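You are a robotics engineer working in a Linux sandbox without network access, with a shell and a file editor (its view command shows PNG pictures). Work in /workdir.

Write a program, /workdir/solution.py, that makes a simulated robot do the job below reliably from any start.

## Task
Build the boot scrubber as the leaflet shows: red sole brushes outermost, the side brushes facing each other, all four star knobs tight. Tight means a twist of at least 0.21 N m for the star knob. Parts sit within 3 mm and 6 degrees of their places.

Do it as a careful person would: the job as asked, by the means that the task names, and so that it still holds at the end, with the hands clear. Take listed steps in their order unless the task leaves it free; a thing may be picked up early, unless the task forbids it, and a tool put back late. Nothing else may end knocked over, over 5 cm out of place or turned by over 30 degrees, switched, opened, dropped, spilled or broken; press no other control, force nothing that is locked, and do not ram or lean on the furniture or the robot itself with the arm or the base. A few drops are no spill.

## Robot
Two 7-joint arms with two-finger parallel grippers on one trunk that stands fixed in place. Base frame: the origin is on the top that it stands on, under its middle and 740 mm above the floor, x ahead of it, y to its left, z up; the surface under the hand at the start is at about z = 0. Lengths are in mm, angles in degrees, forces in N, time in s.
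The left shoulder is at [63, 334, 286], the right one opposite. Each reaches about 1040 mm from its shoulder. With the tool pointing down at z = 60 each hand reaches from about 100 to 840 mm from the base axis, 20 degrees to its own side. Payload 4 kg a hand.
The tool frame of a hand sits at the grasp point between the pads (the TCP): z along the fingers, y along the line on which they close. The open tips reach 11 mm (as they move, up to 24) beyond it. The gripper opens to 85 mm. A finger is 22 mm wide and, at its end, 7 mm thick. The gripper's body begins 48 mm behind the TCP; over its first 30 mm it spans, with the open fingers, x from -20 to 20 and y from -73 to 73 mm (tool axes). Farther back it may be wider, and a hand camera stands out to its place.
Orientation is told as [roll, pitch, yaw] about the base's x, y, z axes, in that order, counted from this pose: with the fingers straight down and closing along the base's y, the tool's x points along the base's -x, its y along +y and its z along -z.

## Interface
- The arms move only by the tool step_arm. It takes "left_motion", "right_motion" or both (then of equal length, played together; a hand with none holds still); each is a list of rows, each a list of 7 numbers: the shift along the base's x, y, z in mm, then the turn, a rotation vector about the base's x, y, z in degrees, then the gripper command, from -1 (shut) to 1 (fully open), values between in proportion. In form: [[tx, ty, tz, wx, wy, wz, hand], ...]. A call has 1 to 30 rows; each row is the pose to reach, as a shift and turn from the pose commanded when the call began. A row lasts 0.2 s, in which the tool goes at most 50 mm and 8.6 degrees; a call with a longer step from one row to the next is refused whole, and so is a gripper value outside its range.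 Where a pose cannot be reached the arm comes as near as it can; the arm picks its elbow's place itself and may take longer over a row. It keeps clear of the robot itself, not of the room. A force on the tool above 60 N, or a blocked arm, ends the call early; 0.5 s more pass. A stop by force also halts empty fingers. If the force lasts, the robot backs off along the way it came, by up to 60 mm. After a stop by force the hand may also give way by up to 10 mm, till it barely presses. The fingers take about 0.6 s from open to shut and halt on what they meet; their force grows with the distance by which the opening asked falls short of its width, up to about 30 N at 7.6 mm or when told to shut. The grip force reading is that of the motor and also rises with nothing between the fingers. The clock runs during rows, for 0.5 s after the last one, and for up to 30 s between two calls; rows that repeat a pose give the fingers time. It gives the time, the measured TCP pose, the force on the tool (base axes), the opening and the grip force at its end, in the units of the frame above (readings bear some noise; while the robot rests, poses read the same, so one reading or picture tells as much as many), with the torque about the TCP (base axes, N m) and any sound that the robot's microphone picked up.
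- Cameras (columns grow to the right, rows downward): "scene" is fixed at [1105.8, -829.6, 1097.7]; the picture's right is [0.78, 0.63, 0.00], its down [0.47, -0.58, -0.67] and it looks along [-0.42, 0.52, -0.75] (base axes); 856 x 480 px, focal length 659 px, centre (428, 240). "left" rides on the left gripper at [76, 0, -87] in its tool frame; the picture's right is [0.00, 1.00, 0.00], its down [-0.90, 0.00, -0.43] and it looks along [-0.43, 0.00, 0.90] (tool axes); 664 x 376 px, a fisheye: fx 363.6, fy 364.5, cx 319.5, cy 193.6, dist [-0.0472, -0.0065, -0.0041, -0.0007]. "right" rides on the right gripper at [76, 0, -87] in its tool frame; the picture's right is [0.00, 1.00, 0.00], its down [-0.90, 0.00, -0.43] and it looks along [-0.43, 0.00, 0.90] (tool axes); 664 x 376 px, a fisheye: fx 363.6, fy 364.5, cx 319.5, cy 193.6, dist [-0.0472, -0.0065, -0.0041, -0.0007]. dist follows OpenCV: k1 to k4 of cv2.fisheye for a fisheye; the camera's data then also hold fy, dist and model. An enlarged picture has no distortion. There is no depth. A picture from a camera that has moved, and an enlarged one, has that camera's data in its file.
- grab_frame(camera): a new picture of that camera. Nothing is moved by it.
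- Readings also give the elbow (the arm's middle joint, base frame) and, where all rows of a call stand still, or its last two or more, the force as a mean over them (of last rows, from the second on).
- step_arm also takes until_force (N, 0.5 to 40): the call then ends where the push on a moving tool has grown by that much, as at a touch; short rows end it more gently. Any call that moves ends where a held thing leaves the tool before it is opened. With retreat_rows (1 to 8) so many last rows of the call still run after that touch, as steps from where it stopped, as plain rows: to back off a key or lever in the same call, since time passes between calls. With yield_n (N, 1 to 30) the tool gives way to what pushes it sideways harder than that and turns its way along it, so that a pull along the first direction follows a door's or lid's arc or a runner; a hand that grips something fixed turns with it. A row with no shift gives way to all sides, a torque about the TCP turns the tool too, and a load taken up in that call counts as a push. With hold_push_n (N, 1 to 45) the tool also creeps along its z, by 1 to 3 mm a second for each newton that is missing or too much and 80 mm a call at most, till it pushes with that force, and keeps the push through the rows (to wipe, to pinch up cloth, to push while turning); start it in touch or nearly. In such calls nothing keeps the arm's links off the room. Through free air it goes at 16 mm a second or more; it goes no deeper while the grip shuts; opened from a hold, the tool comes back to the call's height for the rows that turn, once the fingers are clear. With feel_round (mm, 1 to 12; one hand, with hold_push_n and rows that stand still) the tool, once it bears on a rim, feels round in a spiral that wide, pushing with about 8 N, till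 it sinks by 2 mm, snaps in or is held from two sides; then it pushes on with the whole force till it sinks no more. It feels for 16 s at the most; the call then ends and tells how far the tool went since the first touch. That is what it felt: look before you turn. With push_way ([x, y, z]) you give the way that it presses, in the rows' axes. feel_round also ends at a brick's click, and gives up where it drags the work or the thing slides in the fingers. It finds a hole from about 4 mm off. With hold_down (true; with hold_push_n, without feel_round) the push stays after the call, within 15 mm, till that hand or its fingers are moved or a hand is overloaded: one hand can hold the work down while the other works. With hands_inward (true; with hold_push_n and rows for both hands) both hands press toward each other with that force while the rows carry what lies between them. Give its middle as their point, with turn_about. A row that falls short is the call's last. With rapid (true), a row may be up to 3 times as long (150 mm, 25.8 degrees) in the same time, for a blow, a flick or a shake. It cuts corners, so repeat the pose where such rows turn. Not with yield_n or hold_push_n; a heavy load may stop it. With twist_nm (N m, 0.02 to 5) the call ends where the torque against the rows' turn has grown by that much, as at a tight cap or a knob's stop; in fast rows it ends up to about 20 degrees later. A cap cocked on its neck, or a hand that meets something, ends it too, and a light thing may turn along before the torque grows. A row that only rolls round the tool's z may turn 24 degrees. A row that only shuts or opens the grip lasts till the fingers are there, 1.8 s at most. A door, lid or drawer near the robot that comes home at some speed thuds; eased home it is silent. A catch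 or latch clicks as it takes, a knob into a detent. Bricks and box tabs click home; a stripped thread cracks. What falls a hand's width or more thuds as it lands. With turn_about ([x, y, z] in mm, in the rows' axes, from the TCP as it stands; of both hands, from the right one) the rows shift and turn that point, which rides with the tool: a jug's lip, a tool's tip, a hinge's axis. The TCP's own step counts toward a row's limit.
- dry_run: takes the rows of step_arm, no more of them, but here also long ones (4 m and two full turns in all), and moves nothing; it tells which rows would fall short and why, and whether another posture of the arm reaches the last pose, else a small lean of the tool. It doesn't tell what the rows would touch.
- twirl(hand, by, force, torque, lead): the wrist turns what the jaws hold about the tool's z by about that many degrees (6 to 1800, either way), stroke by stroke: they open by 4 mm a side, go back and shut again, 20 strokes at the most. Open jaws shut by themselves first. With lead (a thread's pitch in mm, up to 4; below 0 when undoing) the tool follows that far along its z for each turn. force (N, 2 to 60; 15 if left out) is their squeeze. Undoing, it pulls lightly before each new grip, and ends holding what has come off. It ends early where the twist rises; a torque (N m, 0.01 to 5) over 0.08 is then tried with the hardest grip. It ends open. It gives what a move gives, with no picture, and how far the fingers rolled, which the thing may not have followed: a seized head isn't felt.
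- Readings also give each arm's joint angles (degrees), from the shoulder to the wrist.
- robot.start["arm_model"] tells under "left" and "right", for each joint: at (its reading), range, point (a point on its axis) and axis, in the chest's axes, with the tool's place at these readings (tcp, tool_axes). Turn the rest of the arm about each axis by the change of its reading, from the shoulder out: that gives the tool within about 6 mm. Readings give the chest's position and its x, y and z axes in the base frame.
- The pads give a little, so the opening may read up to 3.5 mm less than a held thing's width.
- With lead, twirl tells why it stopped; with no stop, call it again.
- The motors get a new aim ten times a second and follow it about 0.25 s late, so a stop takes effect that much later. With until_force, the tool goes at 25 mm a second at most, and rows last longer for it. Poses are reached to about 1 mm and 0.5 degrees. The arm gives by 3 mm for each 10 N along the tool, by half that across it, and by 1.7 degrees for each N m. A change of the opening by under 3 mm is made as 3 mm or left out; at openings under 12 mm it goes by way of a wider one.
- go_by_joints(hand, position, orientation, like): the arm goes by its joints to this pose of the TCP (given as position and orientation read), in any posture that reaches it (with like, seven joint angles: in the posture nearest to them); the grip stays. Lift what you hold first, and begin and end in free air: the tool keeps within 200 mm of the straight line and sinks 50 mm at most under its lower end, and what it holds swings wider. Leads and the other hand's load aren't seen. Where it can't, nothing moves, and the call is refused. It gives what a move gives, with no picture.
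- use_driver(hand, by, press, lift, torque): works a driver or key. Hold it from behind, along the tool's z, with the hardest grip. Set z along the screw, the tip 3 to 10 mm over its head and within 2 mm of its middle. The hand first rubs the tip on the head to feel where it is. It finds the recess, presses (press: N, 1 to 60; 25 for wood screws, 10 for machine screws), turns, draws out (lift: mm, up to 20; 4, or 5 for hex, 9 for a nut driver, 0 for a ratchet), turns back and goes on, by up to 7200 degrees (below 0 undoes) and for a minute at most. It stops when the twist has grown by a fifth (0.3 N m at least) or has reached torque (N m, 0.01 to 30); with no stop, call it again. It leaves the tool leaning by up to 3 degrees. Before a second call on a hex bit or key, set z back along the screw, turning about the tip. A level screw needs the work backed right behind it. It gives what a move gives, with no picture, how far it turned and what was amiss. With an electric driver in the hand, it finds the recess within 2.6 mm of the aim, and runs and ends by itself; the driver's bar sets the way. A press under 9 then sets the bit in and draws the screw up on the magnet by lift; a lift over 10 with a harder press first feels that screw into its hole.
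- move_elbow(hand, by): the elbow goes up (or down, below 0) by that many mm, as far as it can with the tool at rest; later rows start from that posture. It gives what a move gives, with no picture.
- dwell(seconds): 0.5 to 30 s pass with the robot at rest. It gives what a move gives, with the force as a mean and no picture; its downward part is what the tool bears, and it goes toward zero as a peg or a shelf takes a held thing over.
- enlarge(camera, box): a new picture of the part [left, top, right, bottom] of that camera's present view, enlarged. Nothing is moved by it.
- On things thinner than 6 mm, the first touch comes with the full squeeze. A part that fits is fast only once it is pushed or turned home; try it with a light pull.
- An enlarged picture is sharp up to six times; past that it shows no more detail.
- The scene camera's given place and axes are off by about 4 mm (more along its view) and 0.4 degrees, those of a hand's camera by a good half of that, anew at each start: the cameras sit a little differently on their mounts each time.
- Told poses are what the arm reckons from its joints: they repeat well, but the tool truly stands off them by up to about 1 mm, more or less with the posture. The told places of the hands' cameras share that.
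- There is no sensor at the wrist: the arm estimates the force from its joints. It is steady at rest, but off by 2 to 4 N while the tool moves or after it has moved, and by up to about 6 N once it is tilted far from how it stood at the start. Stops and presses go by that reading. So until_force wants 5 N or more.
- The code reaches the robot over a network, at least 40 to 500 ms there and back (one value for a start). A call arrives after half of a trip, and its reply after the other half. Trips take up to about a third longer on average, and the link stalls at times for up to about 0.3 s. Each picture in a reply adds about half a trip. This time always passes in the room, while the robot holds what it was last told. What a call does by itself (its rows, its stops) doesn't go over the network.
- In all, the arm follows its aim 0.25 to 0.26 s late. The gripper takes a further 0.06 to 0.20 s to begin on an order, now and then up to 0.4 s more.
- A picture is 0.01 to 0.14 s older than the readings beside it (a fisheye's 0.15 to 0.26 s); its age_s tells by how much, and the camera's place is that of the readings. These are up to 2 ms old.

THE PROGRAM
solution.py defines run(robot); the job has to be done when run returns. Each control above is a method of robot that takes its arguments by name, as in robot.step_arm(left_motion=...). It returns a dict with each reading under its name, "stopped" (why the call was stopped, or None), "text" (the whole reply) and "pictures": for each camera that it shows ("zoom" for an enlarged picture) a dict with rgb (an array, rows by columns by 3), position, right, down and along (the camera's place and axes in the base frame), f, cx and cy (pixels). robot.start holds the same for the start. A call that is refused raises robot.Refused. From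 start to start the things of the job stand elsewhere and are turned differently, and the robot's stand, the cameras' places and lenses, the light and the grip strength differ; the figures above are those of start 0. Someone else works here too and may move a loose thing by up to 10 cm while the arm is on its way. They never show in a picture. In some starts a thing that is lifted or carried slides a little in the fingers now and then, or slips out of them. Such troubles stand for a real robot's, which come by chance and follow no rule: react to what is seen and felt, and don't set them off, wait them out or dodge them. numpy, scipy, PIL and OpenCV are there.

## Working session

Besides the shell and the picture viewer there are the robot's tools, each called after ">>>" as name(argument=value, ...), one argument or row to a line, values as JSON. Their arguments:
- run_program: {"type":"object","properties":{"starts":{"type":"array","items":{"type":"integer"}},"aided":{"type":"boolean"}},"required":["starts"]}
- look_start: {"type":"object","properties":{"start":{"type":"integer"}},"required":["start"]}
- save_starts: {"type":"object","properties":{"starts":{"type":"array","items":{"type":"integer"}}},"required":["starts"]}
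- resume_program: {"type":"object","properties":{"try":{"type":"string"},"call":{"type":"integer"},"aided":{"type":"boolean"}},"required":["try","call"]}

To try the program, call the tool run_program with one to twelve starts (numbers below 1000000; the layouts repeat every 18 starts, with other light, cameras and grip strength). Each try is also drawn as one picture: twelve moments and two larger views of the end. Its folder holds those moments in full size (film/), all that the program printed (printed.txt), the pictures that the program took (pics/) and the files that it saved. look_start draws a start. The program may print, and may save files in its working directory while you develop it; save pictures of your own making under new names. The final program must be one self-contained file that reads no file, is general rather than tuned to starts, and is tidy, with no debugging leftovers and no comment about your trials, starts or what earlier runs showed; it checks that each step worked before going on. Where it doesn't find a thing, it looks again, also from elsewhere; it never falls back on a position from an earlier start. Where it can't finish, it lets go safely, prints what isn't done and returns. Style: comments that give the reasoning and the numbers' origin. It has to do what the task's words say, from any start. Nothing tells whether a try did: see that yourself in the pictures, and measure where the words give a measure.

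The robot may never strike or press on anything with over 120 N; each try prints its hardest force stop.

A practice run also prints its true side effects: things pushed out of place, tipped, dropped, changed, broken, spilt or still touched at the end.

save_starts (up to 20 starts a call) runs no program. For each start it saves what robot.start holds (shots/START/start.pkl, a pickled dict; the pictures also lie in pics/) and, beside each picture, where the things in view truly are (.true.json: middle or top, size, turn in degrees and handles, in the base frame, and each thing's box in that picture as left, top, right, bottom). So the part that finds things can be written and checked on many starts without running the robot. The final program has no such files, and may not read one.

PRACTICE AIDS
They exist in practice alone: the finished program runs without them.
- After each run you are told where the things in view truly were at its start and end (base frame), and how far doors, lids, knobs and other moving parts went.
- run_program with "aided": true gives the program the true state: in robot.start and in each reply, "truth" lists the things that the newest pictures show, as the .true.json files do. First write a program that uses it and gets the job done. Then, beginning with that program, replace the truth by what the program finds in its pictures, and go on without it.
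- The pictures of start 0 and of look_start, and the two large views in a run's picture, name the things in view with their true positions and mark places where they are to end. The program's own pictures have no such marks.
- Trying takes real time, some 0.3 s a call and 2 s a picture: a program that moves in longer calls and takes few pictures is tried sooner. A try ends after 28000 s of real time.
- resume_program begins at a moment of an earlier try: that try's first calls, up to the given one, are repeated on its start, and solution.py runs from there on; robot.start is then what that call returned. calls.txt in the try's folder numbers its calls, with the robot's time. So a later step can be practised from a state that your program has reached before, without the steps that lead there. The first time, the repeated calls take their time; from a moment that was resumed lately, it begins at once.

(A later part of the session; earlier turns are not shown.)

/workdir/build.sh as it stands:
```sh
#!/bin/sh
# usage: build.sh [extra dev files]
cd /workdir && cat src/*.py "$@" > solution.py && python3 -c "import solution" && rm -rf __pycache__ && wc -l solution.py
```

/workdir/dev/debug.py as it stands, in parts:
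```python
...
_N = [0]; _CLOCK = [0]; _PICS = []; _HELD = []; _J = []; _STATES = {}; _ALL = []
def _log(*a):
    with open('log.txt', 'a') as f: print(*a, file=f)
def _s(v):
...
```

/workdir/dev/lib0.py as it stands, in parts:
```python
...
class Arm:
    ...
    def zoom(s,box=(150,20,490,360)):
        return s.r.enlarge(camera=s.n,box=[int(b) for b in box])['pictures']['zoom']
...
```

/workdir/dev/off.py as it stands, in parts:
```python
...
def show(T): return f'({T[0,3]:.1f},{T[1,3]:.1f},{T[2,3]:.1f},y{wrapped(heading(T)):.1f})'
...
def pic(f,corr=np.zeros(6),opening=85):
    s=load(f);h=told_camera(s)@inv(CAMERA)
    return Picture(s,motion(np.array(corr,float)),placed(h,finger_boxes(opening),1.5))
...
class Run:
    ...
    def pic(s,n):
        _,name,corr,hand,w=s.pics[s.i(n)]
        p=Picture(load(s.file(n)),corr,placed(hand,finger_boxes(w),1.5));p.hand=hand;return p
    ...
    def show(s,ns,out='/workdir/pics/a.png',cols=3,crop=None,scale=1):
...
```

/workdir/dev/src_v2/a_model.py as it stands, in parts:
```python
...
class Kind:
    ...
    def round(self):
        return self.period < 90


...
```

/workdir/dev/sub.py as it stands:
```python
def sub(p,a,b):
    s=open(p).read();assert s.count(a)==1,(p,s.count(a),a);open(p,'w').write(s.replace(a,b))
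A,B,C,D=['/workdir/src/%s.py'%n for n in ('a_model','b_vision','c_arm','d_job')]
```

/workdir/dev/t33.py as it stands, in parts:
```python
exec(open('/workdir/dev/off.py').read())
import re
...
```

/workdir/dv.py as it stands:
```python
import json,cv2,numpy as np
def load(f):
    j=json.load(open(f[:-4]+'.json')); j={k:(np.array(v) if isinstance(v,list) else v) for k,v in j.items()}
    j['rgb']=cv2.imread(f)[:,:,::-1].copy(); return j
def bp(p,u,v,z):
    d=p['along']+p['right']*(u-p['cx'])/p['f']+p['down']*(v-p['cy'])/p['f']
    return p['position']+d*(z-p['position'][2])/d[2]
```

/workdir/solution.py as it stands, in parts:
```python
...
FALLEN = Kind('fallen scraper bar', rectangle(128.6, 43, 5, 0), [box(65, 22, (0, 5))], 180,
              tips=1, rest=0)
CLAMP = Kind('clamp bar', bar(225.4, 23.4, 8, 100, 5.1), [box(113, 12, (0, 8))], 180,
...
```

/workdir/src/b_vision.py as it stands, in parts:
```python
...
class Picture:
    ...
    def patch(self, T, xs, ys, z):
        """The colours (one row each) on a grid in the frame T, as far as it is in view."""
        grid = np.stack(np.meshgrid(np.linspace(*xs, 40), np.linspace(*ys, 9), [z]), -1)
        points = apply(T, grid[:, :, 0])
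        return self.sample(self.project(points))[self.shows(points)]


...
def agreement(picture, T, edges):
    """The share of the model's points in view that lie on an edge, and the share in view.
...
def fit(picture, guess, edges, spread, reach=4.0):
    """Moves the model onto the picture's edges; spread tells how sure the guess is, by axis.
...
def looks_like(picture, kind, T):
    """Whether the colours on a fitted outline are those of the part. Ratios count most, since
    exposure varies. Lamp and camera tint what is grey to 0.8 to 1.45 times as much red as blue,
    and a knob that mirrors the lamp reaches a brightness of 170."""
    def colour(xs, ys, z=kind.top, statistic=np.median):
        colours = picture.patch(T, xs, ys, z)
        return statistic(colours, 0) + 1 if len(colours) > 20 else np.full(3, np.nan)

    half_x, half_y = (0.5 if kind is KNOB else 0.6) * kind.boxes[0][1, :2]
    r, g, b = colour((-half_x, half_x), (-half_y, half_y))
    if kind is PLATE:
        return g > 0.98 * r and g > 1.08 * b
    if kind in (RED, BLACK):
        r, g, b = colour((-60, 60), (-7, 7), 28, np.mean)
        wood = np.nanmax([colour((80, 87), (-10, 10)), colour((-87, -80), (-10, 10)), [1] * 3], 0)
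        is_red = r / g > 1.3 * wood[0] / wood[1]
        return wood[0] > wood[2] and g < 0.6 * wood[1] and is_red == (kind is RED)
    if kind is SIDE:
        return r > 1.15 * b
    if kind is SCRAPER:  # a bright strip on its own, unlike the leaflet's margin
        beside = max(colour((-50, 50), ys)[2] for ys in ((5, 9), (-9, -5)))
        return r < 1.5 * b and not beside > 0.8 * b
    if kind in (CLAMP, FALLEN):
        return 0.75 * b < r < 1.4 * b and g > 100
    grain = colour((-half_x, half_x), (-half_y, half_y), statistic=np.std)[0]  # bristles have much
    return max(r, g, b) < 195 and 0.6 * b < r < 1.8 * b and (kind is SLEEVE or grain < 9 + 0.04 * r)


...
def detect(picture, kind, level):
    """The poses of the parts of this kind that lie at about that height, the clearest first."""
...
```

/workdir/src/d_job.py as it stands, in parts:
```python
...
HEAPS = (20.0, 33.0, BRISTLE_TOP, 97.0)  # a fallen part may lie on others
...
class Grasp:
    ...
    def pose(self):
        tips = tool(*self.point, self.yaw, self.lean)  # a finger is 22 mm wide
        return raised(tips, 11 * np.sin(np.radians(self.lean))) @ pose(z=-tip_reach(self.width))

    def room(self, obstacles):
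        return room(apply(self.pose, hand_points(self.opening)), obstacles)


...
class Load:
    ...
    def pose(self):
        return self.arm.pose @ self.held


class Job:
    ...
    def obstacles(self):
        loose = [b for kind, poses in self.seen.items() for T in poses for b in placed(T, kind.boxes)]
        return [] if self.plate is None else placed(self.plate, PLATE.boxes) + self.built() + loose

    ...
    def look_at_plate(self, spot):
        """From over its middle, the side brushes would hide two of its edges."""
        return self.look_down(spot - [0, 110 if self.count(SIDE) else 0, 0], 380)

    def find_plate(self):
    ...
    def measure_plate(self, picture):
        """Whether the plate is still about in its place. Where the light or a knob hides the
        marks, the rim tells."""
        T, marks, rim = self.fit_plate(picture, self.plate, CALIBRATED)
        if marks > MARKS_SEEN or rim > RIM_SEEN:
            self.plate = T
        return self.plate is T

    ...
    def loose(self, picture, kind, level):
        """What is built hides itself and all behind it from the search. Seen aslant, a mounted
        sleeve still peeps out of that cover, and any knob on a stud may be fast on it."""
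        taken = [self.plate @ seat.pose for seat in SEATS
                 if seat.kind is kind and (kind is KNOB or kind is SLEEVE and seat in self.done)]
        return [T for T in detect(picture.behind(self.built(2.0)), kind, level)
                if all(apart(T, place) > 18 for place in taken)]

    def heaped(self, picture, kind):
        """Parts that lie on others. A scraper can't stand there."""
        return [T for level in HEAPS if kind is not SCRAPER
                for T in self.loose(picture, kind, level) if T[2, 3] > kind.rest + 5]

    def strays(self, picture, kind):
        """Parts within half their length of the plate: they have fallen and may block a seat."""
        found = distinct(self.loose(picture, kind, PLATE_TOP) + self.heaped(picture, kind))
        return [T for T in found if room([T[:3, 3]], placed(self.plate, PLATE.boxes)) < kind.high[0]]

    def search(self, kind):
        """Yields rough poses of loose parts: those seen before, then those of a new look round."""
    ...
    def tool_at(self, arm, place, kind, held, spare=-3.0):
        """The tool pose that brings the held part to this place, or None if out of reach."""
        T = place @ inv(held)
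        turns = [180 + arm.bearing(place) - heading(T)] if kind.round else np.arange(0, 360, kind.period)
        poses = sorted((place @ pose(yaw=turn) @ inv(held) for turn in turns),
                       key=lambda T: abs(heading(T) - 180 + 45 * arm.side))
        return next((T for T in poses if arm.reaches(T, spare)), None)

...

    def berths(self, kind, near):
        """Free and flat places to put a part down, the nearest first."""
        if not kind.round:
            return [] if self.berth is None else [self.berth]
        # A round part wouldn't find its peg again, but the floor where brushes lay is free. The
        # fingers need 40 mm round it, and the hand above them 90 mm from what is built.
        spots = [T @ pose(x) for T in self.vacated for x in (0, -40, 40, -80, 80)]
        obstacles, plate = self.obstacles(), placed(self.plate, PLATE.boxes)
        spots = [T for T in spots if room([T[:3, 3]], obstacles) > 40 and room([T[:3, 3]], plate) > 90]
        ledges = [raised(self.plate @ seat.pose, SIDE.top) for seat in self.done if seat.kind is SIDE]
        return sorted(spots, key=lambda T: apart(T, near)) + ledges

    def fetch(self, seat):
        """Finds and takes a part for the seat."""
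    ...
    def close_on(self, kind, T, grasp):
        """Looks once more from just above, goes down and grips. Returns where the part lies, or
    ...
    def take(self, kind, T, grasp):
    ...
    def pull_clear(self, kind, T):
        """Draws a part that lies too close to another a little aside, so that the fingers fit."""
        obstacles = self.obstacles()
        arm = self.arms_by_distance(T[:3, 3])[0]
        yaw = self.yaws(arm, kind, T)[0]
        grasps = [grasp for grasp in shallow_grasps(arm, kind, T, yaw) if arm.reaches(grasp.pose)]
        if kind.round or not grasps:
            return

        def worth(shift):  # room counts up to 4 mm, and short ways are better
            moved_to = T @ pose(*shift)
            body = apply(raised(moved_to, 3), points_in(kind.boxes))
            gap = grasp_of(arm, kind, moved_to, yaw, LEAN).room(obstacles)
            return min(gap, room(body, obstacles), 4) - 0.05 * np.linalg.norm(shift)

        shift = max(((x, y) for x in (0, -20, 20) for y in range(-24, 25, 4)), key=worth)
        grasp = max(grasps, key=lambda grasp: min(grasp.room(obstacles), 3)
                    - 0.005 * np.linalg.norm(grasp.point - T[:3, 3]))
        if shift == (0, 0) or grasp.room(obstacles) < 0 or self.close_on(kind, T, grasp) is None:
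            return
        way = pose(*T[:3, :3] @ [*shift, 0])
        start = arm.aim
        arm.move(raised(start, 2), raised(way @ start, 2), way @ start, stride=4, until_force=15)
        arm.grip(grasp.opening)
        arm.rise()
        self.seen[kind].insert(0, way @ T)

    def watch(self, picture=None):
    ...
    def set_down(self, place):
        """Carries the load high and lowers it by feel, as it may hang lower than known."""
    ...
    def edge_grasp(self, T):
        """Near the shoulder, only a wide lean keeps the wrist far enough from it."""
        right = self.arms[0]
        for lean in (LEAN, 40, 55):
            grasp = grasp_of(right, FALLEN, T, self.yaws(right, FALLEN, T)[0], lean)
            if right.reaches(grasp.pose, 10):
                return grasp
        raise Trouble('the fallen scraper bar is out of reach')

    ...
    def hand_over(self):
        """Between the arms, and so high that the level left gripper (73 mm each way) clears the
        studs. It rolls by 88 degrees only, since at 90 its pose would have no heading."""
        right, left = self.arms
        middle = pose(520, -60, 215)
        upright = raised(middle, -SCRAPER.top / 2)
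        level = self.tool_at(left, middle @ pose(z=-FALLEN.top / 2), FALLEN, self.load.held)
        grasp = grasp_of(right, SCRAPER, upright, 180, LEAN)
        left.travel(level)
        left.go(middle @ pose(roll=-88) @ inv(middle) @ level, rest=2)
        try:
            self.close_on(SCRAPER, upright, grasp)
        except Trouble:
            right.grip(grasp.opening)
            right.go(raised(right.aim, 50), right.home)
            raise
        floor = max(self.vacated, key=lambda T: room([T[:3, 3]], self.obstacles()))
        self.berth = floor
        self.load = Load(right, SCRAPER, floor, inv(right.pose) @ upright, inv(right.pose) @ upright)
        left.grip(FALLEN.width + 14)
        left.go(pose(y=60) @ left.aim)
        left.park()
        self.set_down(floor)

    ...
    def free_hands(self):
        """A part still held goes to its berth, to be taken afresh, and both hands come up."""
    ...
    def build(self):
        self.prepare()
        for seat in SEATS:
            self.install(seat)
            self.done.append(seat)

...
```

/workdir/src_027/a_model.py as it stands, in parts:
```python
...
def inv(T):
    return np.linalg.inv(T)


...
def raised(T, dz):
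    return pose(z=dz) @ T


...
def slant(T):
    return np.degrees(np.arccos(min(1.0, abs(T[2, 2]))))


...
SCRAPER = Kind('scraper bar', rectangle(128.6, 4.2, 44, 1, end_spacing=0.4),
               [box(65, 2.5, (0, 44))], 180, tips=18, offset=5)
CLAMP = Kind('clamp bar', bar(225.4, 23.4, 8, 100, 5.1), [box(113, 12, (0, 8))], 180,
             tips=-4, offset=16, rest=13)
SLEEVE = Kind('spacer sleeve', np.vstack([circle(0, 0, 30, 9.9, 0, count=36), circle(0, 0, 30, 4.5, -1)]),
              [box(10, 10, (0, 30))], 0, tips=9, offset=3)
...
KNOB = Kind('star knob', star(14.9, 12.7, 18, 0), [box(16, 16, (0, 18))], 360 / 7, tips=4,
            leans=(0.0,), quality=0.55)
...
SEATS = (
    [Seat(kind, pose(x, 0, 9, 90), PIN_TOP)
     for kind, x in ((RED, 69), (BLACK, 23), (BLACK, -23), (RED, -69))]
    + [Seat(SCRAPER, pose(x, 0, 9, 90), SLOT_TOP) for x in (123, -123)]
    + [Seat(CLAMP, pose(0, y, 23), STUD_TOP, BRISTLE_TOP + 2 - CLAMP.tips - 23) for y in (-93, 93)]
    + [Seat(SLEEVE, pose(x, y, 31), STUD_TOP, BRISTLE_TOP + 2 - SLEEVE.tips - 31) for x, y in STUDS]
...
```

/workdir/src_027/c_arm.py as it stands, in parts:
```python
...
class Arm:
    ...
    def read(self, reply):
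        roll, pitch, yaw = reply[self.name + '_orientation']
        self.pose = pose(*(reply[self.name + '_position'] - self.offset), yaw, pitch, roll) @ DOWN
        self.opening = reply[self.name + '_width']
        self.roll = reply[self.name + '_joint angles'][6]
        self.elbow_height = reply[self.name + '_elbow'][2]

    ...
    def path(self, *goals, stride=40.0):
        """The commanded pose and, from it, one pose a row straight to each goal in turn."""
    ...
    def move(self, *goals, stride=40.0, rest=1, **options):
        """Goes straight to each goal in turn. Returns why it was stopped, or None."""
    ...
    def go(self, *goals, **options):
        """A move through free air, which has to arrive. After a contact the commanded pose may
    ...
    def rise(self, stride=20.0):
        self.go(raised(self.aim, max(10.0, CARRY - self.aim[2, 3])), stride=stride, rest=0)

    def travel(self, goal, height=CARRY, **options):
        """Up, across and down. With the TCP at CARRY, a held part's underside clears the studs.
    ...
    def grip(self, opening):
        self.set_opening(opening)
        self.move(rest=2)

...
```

```bash
cd /workdir && cat dev/x_fall.py dev/x_drop.py; sed -n 80,140p dev/debug.py; cat dev/mkresume.py; ls runs | grep -E "^02[6-9]"; ls runs/029_start115
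```

```text
def _build(self):
    self.done = list(SEATS[:5])
    self.prepare()
    self.vacated = [pose(x, -290, 5, 91) for x in (564, 622, 448, 506)]
    self.seen.clear()
    self.install(SEATS[5]); self.done.append(SEATS[5])
Job.build = _build
_ainit = Arm.__init__
def _ai(self, robot, name):
    robot.start.setdefault('pictures', {})
    if name not in robot.start['pictures']: robot.start['pictures'][name] = robot.grab_frame(camera=name)['pictures'][name]
    _ainit(self, robot, name)
Arm.__init__ = _ai
_tries = [0]
_fh = Job.free_hands
def _fh2(self):
    _tries[0] += 1
    if _tries[0] > 3: raise SystemExit
    return _fh(self)
Job.free_hands = _fh2

def _build(self):
    import random
    rnd = random.Random(int(abs(self.robot.start['left_position'][0]) * 10) + int(self.robot.start['pictures']['scene']['rgb'].sum()))
    for arm in self.arms: arm.unfold()
    self.find_plate()
    for arm in self.arms: self.calibrate(arm)
    for i in (8, 4, 1, 14, 6, 12, 9, 15):
        seat = SEATS[i]
        try:
            kind = seat.kind
            self.seen[kind] = [T for T in self.seen[kind] if T[2, 3] < 20]
            for rough in self.search(kind):
                arm, grasp = self.plan(kind, rough, rough)
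                if arm is not None and self.take(arm, kind, rough, grasp): break
            else: continue
            h = rnd.choice([0, 20, 50, 90])
            if h: arm.go(raised(arm.aim, h), rest=0)
            origin = self.load.origin
            arm.grip(kind.width + 5); self.load = None
            arm.rise()
            p = self.look_down(origin[:3, 3], 250)
            _log('DROP', kind.name, 30 + h, _s(p))
        except Trouble as e:
            _log('DROPFAIL', e); self.load = None; self.recover()
    r, l = self.arms
    try:
        l.park(); r.set_opening(45); r.travel(tool(520, -20, 300, 270))
        l.go(tool(520, 300, 380, 270))
        l.go(pose(520, 130, 300) @ pose(roll=-62) @ tool(0, 0, 0, 270))
        for w, yw in ((45, 270), (22, 270), (0, 270), (85, 270), (45, 180)):
            r.set_opening(w); r.go(tool(520, -20, 300, yw), rest=5); _log('FINGER', w, _s(l.look()), _s(r.pose), r.opening)
    except Trouble as e: _log('FAIL', e)
Job.build = _build
    setattr(Job, name, w)
for _n, _f in list(vars(Job).items()):
    if _in_.isfunction(_f) and not _in_.isgeneratorfunction(_f) and _n not in ('__init__', 'watch', 'arms_by_distance', 'look_at', 'look_down', 'marks', 'tool_at', 'look_at_plate', 'let_go', 'plan', 'built', 'obstacles', 'make_way', 'count', 'yaws', 'over', 'close_on', 'berths'): _wrap(_n)
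_init = Job.__init__
def _in(self, robot): _init(self, robot); _J.append(self)
Job.__init__ = _in
_run = run
def run(robot):
    t = _time.time()
    try: _run(_Robot(robot))
    except SystemExit: pass
    except Exception: _log(_tb.format_exc()); print(_tb.format_exc()[-600:])
    finally:
        _pk.dump((_PICS, _HELD, _STATES), open('dbg.pkl', 'wb'))
        print('done', len(_J[0].done), 'calls', _N[0], 'clock', _CLOCK[0], 'real %.0f' % (_time.time() - t), 'cpu %.0f' % _time.process_time())
# mkresume.py run index_of_seat -> dev/_resume.py ; prints the call to resume from
import sys,pickle,base64
S=pickle.load(open(f'/workdir/runs/{sys.argv[1]}/dbg.pkl','rb'))[2]
n=[k for k,v in S.items() if v['done']==int(sys.argv[2])][0]
open('/workdir/dev/_resume.py','w').write(f'''
import base64 as _b
_ST=_pk.loads(_b.b64decode({base64.b64encode(pickle.dumps(S[n]))!r}))
_N[0]={n}
def _build(self):
    self.plate=_ST['plate']; self.done=list(SEATS[:_ST['done']]); self.vacated=_ST.get('vacated',[])
    for a,c,m in zip(self.arms,_ST['corr'],_ST['command']): a.correction,a.command=c,m
    for a,o in zip(self.arms,_ST['offset']): a.offset=o
    self.arms[0].call('dwell',seconds=1); self.arms[1].call('dwell',seconds=0.5)
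    self.seen.update({{s.kind:_ST['seen'].get(s.kind.name,[]) for s in SEATS}})
    self.finish() if hasattr(self,'finish') else [(self.install(s),self.done.append(s)) for s in SEATS[len(self.done):]]
Job.build=_build
_ainit=Arm.__init__
def _ai(self,robot,name):
    robot.start.setdefault('pictures',{{}})
    if name not in robot.start['pictures']: robot.start['pictures'][name]=robot.grab_frame(camera=name)['pictures'][name]
    _ainit(self,robot,name)
Arm.__init__=_ai
''')
print('resume from',n)
026_start86
027_start100
027_start101
027_start102
027_start103
027_start104
027_start105
027_start106
027_start107
027_start108
027_start109
027_start110
027_start111
028_start102
028_start107
029_start112
029_start113
029_start114
029_start115
029_start116
029_start117
029_start118
029_start119
029_start120
029_start121
029_start122
029_start123
calls.txt
film
film.png
pics
printed.txt
solution.py
```

```bash
cd /workdir && python3 - <<'E'
exec(open('/workdir/dev/sub.py').read())
sub(A,"              tips=1, rest=0)","              tips=1, rest=0, quality=0.8)")
sub(B,"""    if kind in (CLAMP, FALLEN):
        return 0.75 * b < r < 1.4 * b and g > 100
""","""    if kind in (CLAMP, FALLEN):  # steel; the scraper's face is plain all over, unlike a row of brushes
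        darkest = colour((-58, 58), (-17, 17), statistic=np.min)[1]
        return 0.75 * b < r < 1.4 * b and g > 100 and (kind is CLAMP or darkest > 0.55 * g)
""")
E
cat > dev/t34.py <<'E'
exec(open('/workdir/dev/off.py').read())
import sys
def stats(p,T):
    f=p.patch(T,(-58,58),(-17,17),5)
    if len(f)<20: return None
    m=np.median(f,0)+1
    return len(f),m.round(0),round(float(f[:,1].min()/m[1]),2),round(float(m[0]/m[2]),2)
for d in sys.argv[1:]:
    files=sorted(glob.glob(f'/workdir/runs/{d}/pics/*zoom.png'),key=lambda f:int(os.path.basename(f).split('_')[0]));t=time.time();n_=0
    for f in files[:int(os.environ.get('N',60))]:
        p=pic(f)
        if p.camera[2,3]<260 or p.camera[2,2]>-0.97: continue
        n_+=1
        for lev in (0,20,47):
            for T in detect(p,FALLEN,lev):
                print(d,os.path.basename(f),lev,show(T),'sl%.0f'%slant(T),np.round(agreement(p,T,FALLEN.edges),2),stats(p,T),flush=True)
    print('--',d,n_,round(time.time()-t),flush=True)
E
export OMP_NUM_THREADS=1
(timeout 570 python3 dev/t34.py 031_start115 $(ls runs | grep ^029) > /tmp/fp1.txt 2>&1 &) ; timeout 570 python3 dev/t34.py $(ls runs | grep ^027) > /tmp/fp2.txt 2>&1; sleep 5; cat /tmp/fp1.txt /tmp/fp2.txt | cut -c1-150
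```

```text
031_start115 308_zoom.png 0 (293.5,-300.0,0.3,y89.0) sl1 [1. 1.] (360, array([208., 204., 197.], dtype=float32), 0.88, 1.05)
031_start115 308_zoom.png 20 (297.7,-302.5,9.3,y88.8) sl2 [0.99 1.  ] (360, array([208., 204., 196.], dtype=float32), 0.88, 1.06)
031_start115 318_zoom.png 0 (292.9,-300.1,-2.0,y88.8) sl0 [1. 1.] (360, array([229., 222., 216.], dtype=float32), 0.79, 1.06)
031_start115 345_zoom.png 20 (516.3,-8.8,45.2,y84.6) sl1 [1. 1.] (360, array([235., 234., 223.], dtype=float32), 0.71, 1.06)
031_start115 345_zoom.png 47 (516.3,-8.8,45.2,y84.6) sl1 [1. 1.] (360, array([235., 234., 223.], dtype=float32), 0.71, 1.06)
-- 031_start115 12 14
-- 029_start112 18 21
-- 029_start113 19 20
-- 029_start114 19 19
029_start115 228_zoom.png 0 (293.0,-299.9,0.1,y88.8) sl1 [1. 1.] (360, array([195., 192., 185.], dtype=float32), 0.87, 1.05)
029_start115 228_zoom.png 20 (297.2,-302.3,9.0,y88.8) sl2 [0.99 1.  ] (360, array([194., 191., 184.], dtype=float32), 0.86, 1.06)
029_start115 231_zoom.png 0 (293.5,-300.4,-1.3,y89.1) sl1 [1.   0.78] (304, array([196., 193., 186.], dtype=float32), 0.81, 1.05)
-- 029_start115 20 23
-- 029_start116 18 19
-- 029_start117 19 20
-- 029_start118 16 18
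-- 029_start119 16 18
-- 029_start120 19 20
-- 029_start121 19 20
-- 029_start122 17 20
-- 027_start100 19 22
-- 027_start101 19 21
-- 027_start102 19 21
-- 027_start103 19 19
-- 027_start104 19 21
-- 027_start105 19 21
-- 027_start106 16 18
-- 027_start107 18 20
-- 027_start108 18 19
-- 027_start109 19 21
-- 027_start110 19 20
-- 027_start111 19 20
```

```bash
cd /workdir && python3 dev/mkresume.py 028_start102 5; cat > dev/x_fall3.py <<'E'

DROPS = eval(open('/workdir/dev/drops.txt').read()) if False else __DROPS__
def _finish(self):
    seat = SEATS[5]
    for k, (h, frac) in enumerate(DROPS + [(None, None)]):
        for again in range(4):
            try:
                if again or k:
                    self.free_hands(); self.seen.clear()
                    picture = self.look_at_plate(self.plate[:3, 3])
                    if not self.measure_plate(picture): self.find_plate()
                    self.seen[seat.kind] = self.strays(picture, seat.kind)
                self.fetch(seat); break
            except Trouble as e: print('drop', k, 'try', again, e); _log('TRY', k, again, e)
        else:
            print('FAILED after drop', k); return
        print('fetched after drop', k, 'call', _N[0])
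        if h is None: return
        arm = self.load.arm
        a = arm.aim
        goal = pose(*((self.plate[:2, 3] - a[:2, 3]) * frac), h) @ a
        if frac: arm.travel(goal)
        else: arm.go(goal)
        _log('DROP', k + 1, _s(self.load.pose))
        arm.grip(16); self.load = None; arm.rise()
Job.finish = _finish
_srch = Job.search
def _search(self, kind):
    if kind is SCRAPER:
        from itertools import islice
        n = [0]; ld = self.look_down
        gen = _srch(self, kind)
        yield from gen
    else: yield from _srch(self, kind)
E
cat > mkdrop.sh <<'E'
#!/bin/sh
sed "s/^DROPS = .*/DROPS = $1/" dev/x_fall3.py > dev/_drop.py
./build.sh dev/debug.py dev/_resume.py dev/_drop.py
E
chmod +x mkdrop.sh; ./mkdrop.sh "[(5, 0), (60, 0), (95, 0.35), (95, 1.0)]"; python3 -c "import solution"; grep -n "^_N\[0\]" dev/_resume.py; head -3 runs/028_start102/calls.txt; cat runs/028_start102/printed.txt
```

```text
resume from 199
1577 solution.py
4:_N[0]=199
1 1.0 s step_arm
2 10.5 s go_by_joints
3 13.6 s step_arm
done 6 calls 226 clock 314.0 real 351 cpu 20
```

```bash
cd /workdir && for r in 028_start102 028_start107 026_start86; do wc -l runs/$r/calls.txt; tail -1 runs/$r/printed.txt; grep ">> install" runs/$r/log.txt | head -8| tr '\n' ' '; head -2 runs/$r/log.txt | cut -c1-100; done; sed -n 195,203p runs/028_start102/calls.txt
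```

```text
226 runs/028_start102/calls.txt
done 6 calls 226 clock 314.0 real 351 cpu 20
>> install [red sole brush#0] call 61 >> install [black sole brush#1] call 94 >> install [black sole brush#2] call 120 >> install [red sole brush#3] call 146 >> install [scraper bar#4] call 172 >> install [scraper bar#5] call 199       1 step_ r t 1.0 <449.1 -380.6 380.0 r0.0 p-0.1 y0.1> err [-0.9 -0.6  0. ] F [0.3, -0.5, 0.6] [
      2 go_by r t 10.5 <420.0 -470.2 298.9 r0.0 p0.0 y-180.0> err [-0.  -0.2 -1.1] F [-0.3, -1.3, -0
301 runs/028_start107/calls.txt
done 6 calls 301 clock 439.2 real 499 cpu 47
>> install [red sole brush#0] call 61 >> install [black sole brush#1] call 94 >> install [black sole brush#2] call 168 >> install [red sole brush#3] call 194 >> install [scraper bar#4] call 245 >> install [scraper bar#5] call 271       1 step_ r t 1.4 <449.9 -380.0 380.0 r0.1 p-0.1 y0.0> err [-0.1  0.   0. ] F [-1.4, 1.0, 2.7] [
      2 go_by r t 9.0 <420.6 -469.7 298.9 r-0.1 p-0.2 y179.8> err [ 0.6  0.3 -1.1] F [-1.5, 0.4, 1.2
246 runs/026_start86/calls.txt
done 4 calls 246 clock 368.4 real 254 cpu 16
>> install [red sole brush#0] call 97 >> install [black sole brush#1] call 136 >> install [black sole brush#2] call 173 >> install [red sole brush#3] call 207       96 dwell r t 151.8 <503.5 48.2 188.6 r0.0 p25.7 y-90.8>  F [-0.1, 0.6, 0.9] [-0.49, -0.07, 0.0
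      97 dwell l t 152.8 <420.2 470.1 300.2 r0.2 p0.1 y179.9>  F [1.3, 0.0, 1.1] [-0.06, 0.15, -0.07
195 274.0 s step_arm
196 275.8 s step_arm
197 277.4 s step_arm
198 278.6 s step_arm
199 278.7 s enlarge
200 282.2 s step_arm
201 284.2 s step_arm
202 284.3 s enlarge
203 286.2 s step_arm
```

>>> resume_program(
  try="028_start102",
  call=199,
)

```text
start 102: the program ran to its end; ended at 1482 s after 543 calls; force stops 0; side effects: none; picture: runs/032_start102/film.png
truly, at the start (base frame, mm): scrubber plate middle [524.0, -17.0, 53.0], turned 90.0 degrees; red sole brush middle [541.0, -292.0, 24.0], turned 91.0 degrees; black sole brush middle [599.0, -291.0, 24.0], turned 91.0 degrees; black sole brush middle [425.0, -293.0, 24.0], turned 91.0 degrees; red sole brush middle [483.0, -293.0, 24.0], turned 91.0 degrees; scraper bar middle [369.0, -297.0, 27.0], turned 91.0 degrees; clamp bar middle [610.0, 292.0, 17.0], turned 94.0 degrees; side brush middle [480.0, 282.0, 23.0], turned 94.0 degrees; scraper bar middle [329.0, -298.0, 27.0], turned 91.0 degrees; clamp bar middle [556.0, 288.0, 17.0], turned 94.0 degrees; side brush middle [381.0, 274.0, 23.0], turned 94.0 degrees; spacer sleeve middle [594.0, -441.0, 20.0], turned 91.0 degrees; spacer sleeve middle [524.0, -442.0, 20.0], turned 91.0 degrees; spacer sleeve middle [454.0, -443.0, 20.0], turned 91.0 degrees; spacer sleeve middle [384.0, -444.0, 20.0], turned 91.0 degrees; star knob middle [588.0, 449.0, 14.0], turned 94.0 degrees
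truly, at the end (base frame, mm): scrubber plate middle [524.0, -17.0, 53.0], turned 90.0 degrees; red sole brush middle [593.0, -16.0, 28.0], turned 90.0 degrees; black sole brush middle [500.0, -16.0, 28.0], turned 90.0 degrees; black sole brush middle [547.0, -16.0, 28.0], turned 90.0 degrees; red sole brush middle [455.0, -16.0, 28.0], turned 90.0 degrees; scraper bar middle [527.0, -7.0, 30.0], turned 91.0 degrees; clamp bar middle [610.0, 292.0, 17.0], turned 94.0 degrees; side brush middle [480.0, 282.0, 23.0], turned 94.0 degrees; scraper bar middle [647.0, -16.0, 31.0], turned 90.0 degrees; clamp bar middle [556.0, 288.0, 17.0], turned 94.0 degrees; side brush middle [381.0, 274.0, 23.0], turned 94.0 degrees; spacer sleeve middle [594.0, -441.0, 20.0], turned 91.0 degrees; spacer sleeve middle [524.0, -442.0, 20.0], turned 91.0 degrees; spacer sleeve middle [454.0, -443.0, 20.0], turned 91.0 degrees; spacer sleeve middle [384.0, -444.0, 20.0], turned 91.0 degrees; star knob middle [588.0, 449.0, 14.0], turned 94.0 degrees
fetched after drop 0 call 213
fetched after drop 1 call 232
fetched after drop 2 call 251
fetched after drop 3 call 303
drop 4 try 0 no scraper bar is to be had
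drop 4 try 1 no scraper bar is to be had
drop 4 try 2 no scraper bar is to be had
drop 4 try 3 no scraper bar is to be had
FAILED after drop 4
The boot scrubber is built.
done 5 calls 742 clock 1481.6 real 1167 cpu 412
```

```bash
cd /workdir && grep -E "DROP|TRY|inspect|take|drag|hand_over|!!|set_down" runs/032_start102/log.txt | sed -e 's/  */ /g; s/fallen scraper bar/F/g' | cut -c1-170 | head -50
```

```text
 inspect [scraper bar <369.8 -297.9 4.3 r-0.0 p0.0 y90.6>] -> <370.0 -297.8 5.0 r0.0 p0.0 y90.6> pic206 
 take [scraper bar <370.0 -297.8 5.0 r0.0 p0.0 y90.6> G(r [ 369.9 -292.8 23. ] y271 l26 w5/19)] -> True pic212 
DROP 1 <370.2 -297.8 30.2 r0.0 p-0.0 y90.4>
 inspect [scraper bar <370.7 -291.0 5.2 r0.0 p-0.0 y90.6>] -> <369.8 -291.1 5.0 r0.0 p0.0 y90.6> pic225 
 take [scraper bar <369.8 -291.1 5.0 r0.0 p0.0 y90.6> G(r [ 369.8 -286.1 23. ] y271 l26 w5/19)] -> True pic231 
DROP 2 <369.9 -291.6 85.2 r0.0 p-0.1 y90.6>
 inspect [scraper bar <370.4 -293.8 4.3 r0.0 p0.0 y90.5>] -> <369.9 -294.0 5.0 r0.0 p0.0 y90.5> pic244 
 take [scraper bar <369.9 -294.0 5.0 r0.0 p0.0 y90.5> G(r [ 369.9 -289. 23. ] y270 l26 w5/19)] -> True pic250 
DROP 3 <424.7 -194.8 120.1 r-0.2 p-0.0 y90.7>
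 inspect [scraper bar <423.0 -197.4 17.9 r-0.0 p-0.0 y90.0>] -> <423.9 -193.8 9.0 r-0.0 p0.0 y90.4> pic296 
 take [scraper bar <423.9 -193.8 9.0 r-0.0 p0.0 y90.4> G(r [ 423.8 -188.8 27. ] y270 l26 w5/19)] -> True pic302 
DROP 4 <524.4 -10.6 124.1 r0.2 p0.2 y90.4>
 inspect [scraper bar <525.2 -8.7 9.2 r0.0 p0.0 y90.3>] -> <525.4 -8.4 9.0 r0.0 p0.0 y90.3> pic313 
 inspect [scraper bar <525.7 -8.6 9.1 r0.0 p-0.0 y90.3>] -> <525.3 -8.6 9.0 r-0.0 p0.0 y90.3> pic333 
 !! fetch no scraper bar is to be had
TRY 4 0 no scraper bar is to be had
 inspect [scraper bar <525.3 -8.6 9.2 r-0.0 p0.0 y90.3>] -> <525.2 -8.4 9.0 r-0.0 p0.0 y90.3> pic414 
 inspect [scraper bar <521.2 -8.4 9.0 r-0.0 p0.0 y90.3>] -> <521.1 -7.8 9.0 r0.0 p0.0 y90.2> pic425 
 inspect [scraper bar <521.4 -7.7 9.0 r0.0 p0.0 y90.2>] -> <521.2 -7.9 9.0 r0.0 p0.0 y90.2> pic445 
 !! fetch no scraper bar is to be had
TRY 4 1 no scraper bar is to be had
 inspect [scraper bar <521.5 -8.0 9.4 r0.0 p0.0 y90.2>] -> <521.2 -7.9 9.0 r-0.0 p0.0 y90.2> pic526 
 inspect [scraper bar <509.2 -8.0 9.0 r-0.0 p0.0 y90.2>] -> None pic537 
 inspect [scraper bar <643.0 -18.6 15.9 r-0.0 p0.0 y90.0>] -> None pic540 
 inspect [scraper bar <535.1 -7.2 7.4 r0.0 p-0.0 y90.6>] -> <534.9 -8.1 5.0 r0.0 p0.0 y90.6> pic560 
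 inspect [scraper bar <535.6 -49.9 4.8 r-0.0 p0.0 y90.5>] -> None pic563 
 inspect [scraper bar <535.1 -7.6 7.8 r0.0 p0.0 y90.6>] -> <535.0 -8.1 5.0 r0.0 p0.0 y90.6> pic566 
 !! fetch no scraper bar is to be had
TRY 4 2 no scraper bar is to be had
 inspect [scraper bar <535.2 -7.5 7.8 r0.0 p0.0 y90.6>] -> <534.8 -8.3 5.0 r0.0 p0.0 y90.6> pic648 
 inspect [scraper bar <535.1 -7.5 7.6 r0.0 p-0.0 y90.6>] -> <534.7 -8.4 5.0 r0.0 p0.0 y90.6> pic668 
 !! fetch no scraper bar is to be had
TRY 4 3 no scraper bar is to be had
```

```bash
cd /workdir && python3 - <<'E'
exec(open('/workdir/dev/sub.py').read())
sub(D,'''        """Draws a part that lies too close to another a little aside, so that the fingers fit."""
''','''        """Draws a part that lies too close to another a little aside, so that the fingers fit.
        A scraper would topple, but it hangs safely by its top edge and is lifted out."""
''')
sub(D,'''        if shift == (0, 0) or grasp.room(obstacles) < 0 or self.close_on(kind, T, grasp) is None:
            return
        way = pose(*T[:3, :3] @ [*shift, 0])
        start = arm.aim
        arm.move(raised(start, 2), raised(way @ start, 2), way @ start, stride=4, until_force=15)
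        arm.grip(grasp.opening)
        arm.rise()
        self.seen[kind].insert(0, way @ T)
''','''        if kind is SCRAPER:
            if grasp.room(obstacles) > -5 and self.take(kind, T, grasp):
                self.set_down(self.free_floor())
        elif shift != (0, 0) and grasp.room(obstacles) >= 0 and self.close_on(kind, T, grasp) is not None:
            way = pose(*T[:3, :3] @ [*shift, 0])
            start = arm.aim
            arm.move(raised(start, 2), raised(way @ start, 2), way @ start, stride=4, until_force=15)
            arm.grip(grasp.opening)
            arm.rise()
            self.seen[kind].insert(0, way @ T)
''')
sub(D,'''    def berths(self, kind, near):''','''    def free_floor(self):
        """Of the places where a brush lay, the one with the most room."""
        return max(self.vacated, key=lambda T: room([T[:3, 3]], self.obstacles()))

    def berths(self, kind, near):''')
sub(D,'''        floor = max(self.vacated, key=lambda T: room([T[:3, 3]], self.obstacles()))
        self.berth = floor
''','''        floor = self.berth = self.free_floor()
''')
E
cat > dev/x_fall3.py <<'E'

DROPS = 0
def _finish(self):
    seat = SEATS[5]
    for k, d in enumerate(DROPS + [None]):
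        for again in range(3):
            try:
                if again or k:
                    self.free_hands(); self.seen.clear()
                    picture = self.look_at_plate(self.plate[:3, 3])
                    if not self.measure_plate(picture): self.find_plate()
                    self.seen[seat.kind] = self.strays(picture, seat.kind)
                self.fetch(seat); break
            except Trouble as e:
                print('drop', k, 'try', again, e); _log('TRY', k, again, e)
                if 'to be had' in str(e): return
        else:
            print('FAILED after drop', k); return
        print('fetched after drop', k, 'call', _N[0])
        if d is None: return
        arm = self.load.arm
        x, y, z, yaw, roll = d
        goal = self.tool_at(arm, self.plate @ pose(x, y, z, 90 + yaw), SCRAPER, self.load.held)
        arm.travel(raised(goal, 30))
        P = goal @ self.load.held
        arm.go(P @ pose(roll=roll) @ inv(P) @ goal, rest=2)
        _log('DROP', k + 1, _s(self.load.pose), 'call', _N[0])
        arm.grip(30); self.load = None; arm.rise()
        arm.travel(raised(goal, 80))
Job.finish = _finish
E
./mkdrop.sh "[(1, 0, 120, 0, 0), (25, 0, 120, 0, 0)]"
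```

```text
1579 solution.py
```

>>> resume_program(
  try="028_start102",
  call=199,
)

```text
start 102: the program ran to its end; ended at 585 s after 151 calls; force stops 0; side effects: none; picture: runs/033_start102/film.png
truly, at the start (base frame, mm): scrubber plate middle [524.0, -17.0, 53.0], turned 90.0 degrees; red sole brush middle [541.0, -292.0, 24.0], turned 91.0 degrees; black sole brush middle [599.0, -291.0, 24.0], turned 91.0 degrees; black sole brush middle [425.0, -293.0, 24.0], turned 91.0 degrees; red sole brush middle [483.0, -293.0, 24.0], turned 91.0 degrees; scraper bar middle [369.0, -297.0, 27.0], turned 91.0 degrees; clamp bar middle [610.0, 292.0, 17.0], turned 94.0 degrees; side brush middle [480.0, 282.0, 23.0], turned 94.0 degrees; scraper bar middle [329.0, -298.0, 27.0], turned 91.0 degrees; clamp bar middle [556.0, 288.0, 17.0], turned 94.0 degrees; side brush middle [381.0, 274.0, 23.0], turned 94.0 degrees; spacer sleeve middle [594.0, -441.0, 20.0], turned 91.0 degrees; spacer sleeve middle [524.0, -442.0, 20.0], turned 91.0 degrees; spacer sleeve middle [454.0, -443.0, 20.0], turned 91.0 degrees; spacer sleeve middle [384.0, -444.0, 20.0], turned 91.0 degrees; star knob middle [588.0, 449.0, 14.0], turned 94.0 degrees
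truly, at the end (base frame, mm): scrubber plate middle [524.0, -17.0, 53.0], turned 90.0 degrees; red sole brush middle [593.0, -16.0, 28.0], turned 90.0 degrees; black sole brush middle [501.0, -16.0, 28.0], turned 90.0 degrees; black sole brush middle [547.0, -16.0, 28.0], turned 90.0 degrees; red sole brush middle [455.0, -16.0, 28.0], turned 90.0 degrees; scraper bar middle [547.0, -19.0, 69.0], turned 90.0 degrees; clamp bar middle [610.0, 292.0, 17.0], turned 94.0 degrees; side brush middle [480.0, 282.0, 23.0], turned 94.0 degrees; scraper bar middle [647.0, -16.0, 31.0], turned 90.0 degrees; clamp bar middle [556.0, 288.0, 17.0], turned 94.0 degrees; side brush middle [381.0, 274.0, 23.0], turned 94.0 degrees; spacer sleeve middle [594.0, -441.0, 20.0], turned 91.0 degrees; spacer sleeve middle [524.0, -442.0, 20.0], turned 91.0 degrees; spacer sleeve middle [454.0, -443.0, 20.0], turned 91.0 degrees; spacer sleeve middle [384.0, -444.0, 20.0], turned 91.0 degrees; star knob middle [588.0, 449.0, 14.0], turned 94.0 degrees
fetched after drop 0 call 213
fetched after drop 1 call 249
drop 2 try 0 no scraper bar is to be had
The boot scrubber is built.
done 5 calls 350 clock 585.4 real 308 cpu 89
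```

```bash
cd /workdir && python3 - <<'E'
exec(open('/workdir/dev/sub.py').read())
sub(D,'''        """What is built hides itself and all behind it from the search. Seen aslant, a mounted
        sleeve still peeps out of that cover, and any knob on a stud may be fast on it."""
        taken = [self.plate @ seat.pose for seat in SEATS
                 if seat.kind is kind and (kind is KNOB or kind is SLEEVE and seat in self.done)]
''','''        """What is built hides itself and all behind it from the search. Seen aslant, a mounted
        sleeve or scraper still peeps out of that cover, and any knob on a stud may be fast on it."""
        taken = [self.plate @ seat.pose for seat in SEATS if seat.kind is kind
                 and (kind is KNOB or kind in (SLEEVE, SCRAPER) and seat in self.done)]
''')
sub(D,'''        """Parts that lie on others. A scraper can't stand there."""
        return [T for level in HEAPS if kind is not SCRAPER
                for T in self.loose(picture, kind, level) if T[2, 3] > kind.rest + 5]
''','''        """Parts that lie on others."""
        return [T for level in HEAPS for T in self.loose(picture, kind, level) if T[2, 3] > kind.rest + 5]
''')
E
./mkdrop.sh "[(25, 0, 120, 0, 0), (60, -60, 120, 0, 0), (30, -290, 90, 0, 25)]"
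```

```text
1578 solution.py
```

>>> resume_program(
  try="028_start102",
  call=199,
)

```text
start 102: the program ran to its end; ended at 506 s after 136 calls; force stops 0; side effects: none; picture: runs/034_start102/film.png
truly, at the start (base frame, mm): scrubber plate middle [524.0, -17.0, 53.0], turned 90.0 degrees; red sole brush middle [541.0, -292.0, 24.0], turned 91.0 degrees; black sole brush middle [599.0, -291.0, 24.0], turned 91.0 degrees; black sole brush middle [425.0, -293.0, 24.0], turned 91.0 degrees; red sole brush middle [483.0, -293.0, 24.0], turned 91.0 degrees; scraper bar middle [369.0, -297.0, 27.0], turned 91.0 degrees; clamp bar middle [610.0, 292.0, 17.0], turned 94.0 degrees; side brush middle [480.0, 282.0, 23.0], turned 94.0 degrees; scraper bar middle [329.0, -298.0, 27.0], turned 91.0 degrees; clamp bar middle [556.0, 288.0, 17.0], turned 94.0 degrees; side brush middle [381.0, 274.0, 23.0], turned 94.0 degrees; spacer sleeve middle [594.0, -441.0, 20.0], turned 91.0 degrees; spacer sleeve middle [524.0, -442.0, 20.0], turned 91.0 degrees; spacer sleeve middle [454.0, -443.0, 20.0], turned 91.0 degrees; spacer sleeve middle [384.0, -444.0, 20.0], turned 91.0 degrees; star knob middle [588.0, 449.0, 14.0], turned 94.0 degrees
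truly, at the end (base frame, mm): scrubber plate middle [524.0, -17.0, 53.0], turned 90.0 degrees; red sole brush middle [593.0, -16.0, 28.0], turned 90.0 degrees; black sole brush middle [501.0, -16.0, 28.0], turned 90.0 degrees; black sole brush middle [546.0, -16.0, 28.0], turned 90.0 degrees; red sole brush middle [455.0, -16.0, 28.0], turned 90.0 degrees; scraper bar middle [555.0, -306.0, 27.0], turned 86.0 degrees; clamp bar middle [610.0, 292.0, 17.0], turned 94.0 degrees; side brush middle [480.0, 282.0, 23.0], turned 94.0 degrees; scraper bar middle [647.0, -16.0, 31.0], turned 90.0 degrees; clamp bar middle [556.0, 288.0, 17.0], turned 94.0 degrees; side brush middle [381.0, 274.0, 23.0], turned 94.0 degrees; spacer sleeve middle [594.0, -441.0, 20.0], turned 91.0 degrees; spacer sleeve middle [524.0, -442.0, 20.0], turned 91.0 degrees; spacer sleeve middle [454.0, -443.0, 20.0], turned 91.0 degrees; spacer sleeve middle [384.0, -444.0, 20.0], turned 91.0 degrees; star knob middle [588.0, 449.0, 14.0], turned 94.0 degrees
fetched after drop 0 call 213
fetched after drop 1 call 266
fetched after drop 2 call 301
fetched after drop 3 call 324
The boot scrubber is built.
done 5 calls 335 clock 506.1 real 231 cpu 38
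```

```bash
cd /workdir && cat > g.sh <<'E'
#!/bin/sh
grep -E "${2:-DROP|TRY|inspect|take|drag|hand_over|!!|set_down|pull_clear|Error|File}" runs/$1/log.txt | sed -e 's/  */ /g; s/fallen scraper bar/F/g; s/scraper bar/S/g; s/ r-\?0.[0-4] p-\?0.[0-4]//g' | cut -c1-${4:-150} | head -${3:-50}
E
chmod +x g.sh; ./g.sh 034_start102; ./mkdrop.sh "[(0, -290, 50, 10, 50), (0, 0, 100, 0, 50)]"; grep -n "DROP" dev/_drop.py | head -1
```

```text
 inspect [S <369.8 -297.9 4.3 y90.6>] -> <369.5 -298.3 5.0 y90.6> pic206 
 take [S <369.5 -298.3 5.0 y90.6> G(r [ 369.4 -293.3 23. ] y271 l26 w5/19)] -> True pic212 
DROP 1 <549.3 -17.4 119.5 y90.2> call 217
 inspect [S <549.7 -20.0 46.6 y90.1>] -> <549.7 -21.6 50.4 y90.0> pic244 
 take [S <549.7 -21.6 50.4 y90.0> G(r [549.7 -16.6 68.4] y270 l26 w5/19)] -> True pic250 
>> set_down [<369.3 -298.2 5.0 y90.5>] call 251
 inspect [S <369.3 -298.2 5.0 y90.5>] -> <370.1 -296.3 5.0 y90.5> pic259 
 take [S <370.1 -296.3 5.0 y90.5> G(r [ 370. -291.3 23. ] y271 l26 w5/19)] -> True pic265 
DROP 2 <583.8 -77.1 118.7 y90.0> call 269
 inspect [S <564.6 -63.2 8.9 y89.3>] -> <564.1 -63.5 9.0 y89.3> pic279 
>> pull_clear [S <564.1 -63.5 9.0 y89.3>] call 279
 take [S <564.1 -63.5 9.0 y89.3> G(r [ 563.6 -112.5 47. ] y269 l0 w5/10)] -> True pic285 
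>> set_down [<426.2 -294.5 5.0 y90.6>] call 286
 inspect [S <426.2 -294.5 5.0 y90.6>] -> <426.7 -296.2 5.0 y90.9> pic294 
 take [S <426.7 -296.2 5.0 y90.9> G(r [ 426.6 -291.2 23. ] y271 l26 w5/19)] -> True pic300 
DROP 3 <554.1 -307.3 90.0 r25.0 p0.0 y90.1> call 304
 inspect [S <555.2 -307.0 5.2 y85.9>] -> <555.0 -306.9 5.0 y85.9> pic317 
 take [S <555.0 -306.9 5.0 y85.9> G(r [ 555.4 -301.9 23. ] y266 l26 w5/19)] -> True pic323 
>> set_down [<555.1 -307.2 5.0 y85.8>] call 327
1578 solution.py
2:DROPS = [(0, -290, 50, 10, 50), (0, 0, 100, 0, 50)]
```

```bash
cd /workdir && python3 - <<'E'
exec(open('/workdir/dev/sub.py').read())
sub(D,'''        if not kind.round:
            return [] if self.berth is None else [self.berth]
''','''        if not kind.round:
            spare = [self.free_floor()] if kind is SCRAPER else []
            return spare if self.berth is None else [self.berth]
''')
sub(D,"floor = self.berth = self.free_floor()","floor = self.free_floor()")
sub(D,'''        grasp = max(grasps, key=lambda grasp: min(grasp.room(obstacles), 3)
''','''        grasp = max(grasps, key=lambda grasp: min(grasp.room(obstacles), 0 if kind is SCRAPER else 3)
''')
E
./mkdrop.sh "[(0, -290, 50, 10, 50), (0, 0, 100, 0, 50)]"
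```

```text
1579 solution.py
```

>>> resume_program(
  try="028_start102",
  call=199,
)

```text
start 102: the program ran to its end; ended at 311 s after 26 calls; force stops 0; side effects: scrub scraper0 is still touched; picture: runs/035_start102/film.png
truly, at the start (base frame, mm): scrubber plate middle [524.0, -17.0, 53.0], turned 90.0 degrees; red sole brush middle [541.0, -292.0, 24.0], turned 91.0 degrees; black sole brush middle [599.0, -291.0, 24.0], turned 91.0 degrees; black sole brush middle [425.0, -293.0, 24.0], turned 91.0 degrees; red sole brush middle [483.0, -293.0, 24.0], turned 91.0 degrees; scraper bar middle [369.0, -297.0, 27.0], turned 91.0 degrees; clamp bar middle [610.0, 292.0, 17.0], turned 94.0 degrees; side brush middle [480.0, 282.0, 23.0], turned 94.0 degrees; scraper bar middle [329.0, -298.0, 27.0], turned 91.0 degrees; clamp bar middle [556.0, 288.0, 17.0], turned 94.0 degrees; side brush middle [381.0, 274.0, 23.0], turned 94.0 degrees; spacer sleeve middle [594.0, -441.0, 20.0], turned 91.0 degrees; spacer sleeve middle [524.0, -442.0, 20.0], turned 91.0 degrees; spacer sleeve middle [454.0, -443.0, 20.0], turned 91.0 degrees; spacer sleeve middle [384.0, -444.0, 20.0], turned 91.0 degrees; star knob middle [588.0, 449.0, 14.0], turned 94.0 degrees
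truly, at the end (base frame, mm): scrubber plate middle [524.0, -17.0, 53.0], turned 90.0 degrees; red sole brush middle [593.0, -16.0, 28.0], turned 90.0 degrees; black sole brush middle [501.0, -16.0, 28.0], turned 90.0 degrees; black sole brush middle [547.0, -16.0, 28.0], turned 90.0 degrees; red sole brush middle [455.0, -16.0, 28.0], turned 90.0 degrees; scraper bar middle [542.0, -307.0, 129.0], turned 98.0 degrees; clamp bar middle [610.0, 292.0, 17.0], turned 94.0 degrees; side brush middle [480.0, 282.0, 23.0], turned 94.0 degrees; scraper bar middle [647.0, -16.0, 31.0], turned 90.0 degrees; clamp bar middle [556.0, 288.0, 17.0], turned 94.0 degrees; side brush middle [381.0, 274.0, 23.0], turned 94.0 degrees; spacer sleeve middle [594.0, -441.0, 20.0], turned 91.0 degrees; spacer sleeve middle [524.0, -442.0, 20.0], turned 91.0 degrees; spacer sleeve middle [454.0, -443.0, 20.0], turned 91.0 degrees; spacer sleeve middle [384.0, -444.0, 20.0], turned 91.0 degrees; star knob middle [588.0, 449.0, 14.0], turned 94.0 degrees
fetched after drop 0 call 213
Stopped: the right hand ended 8 mm short (None).
Stopped: the right hand ended 43 mm short (None).
Stopped: the right hand ended 16 mm short (None).
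Not done: scraper bar, clamp bar, clamp bar, spacer sleeve, spacer sleeve, spacer sleeve, spacer sleeve, side brush, side brush, star knob, star knob, star knob, star knob.
done 5 calls 225 clock 310.6 real 35 cpu 1
```

```bash
cd /workdir && ./g.sh 035_start102
```

```text
 inspect [S <369.8 -297.9 4.3 y90.6>] -> <369.7 -298.0 5.0 y90.6> pic206 
 take [S <369.7 -298.0 5.0 y90.6> G(r [ 369.7 -293. 23. ] y271 l26 w5/19)] -> True pic212 
 !! free_hands the right hand ended 43 mm short (None)
 !! free_hands the right hand ended 16 mm short (None)
```

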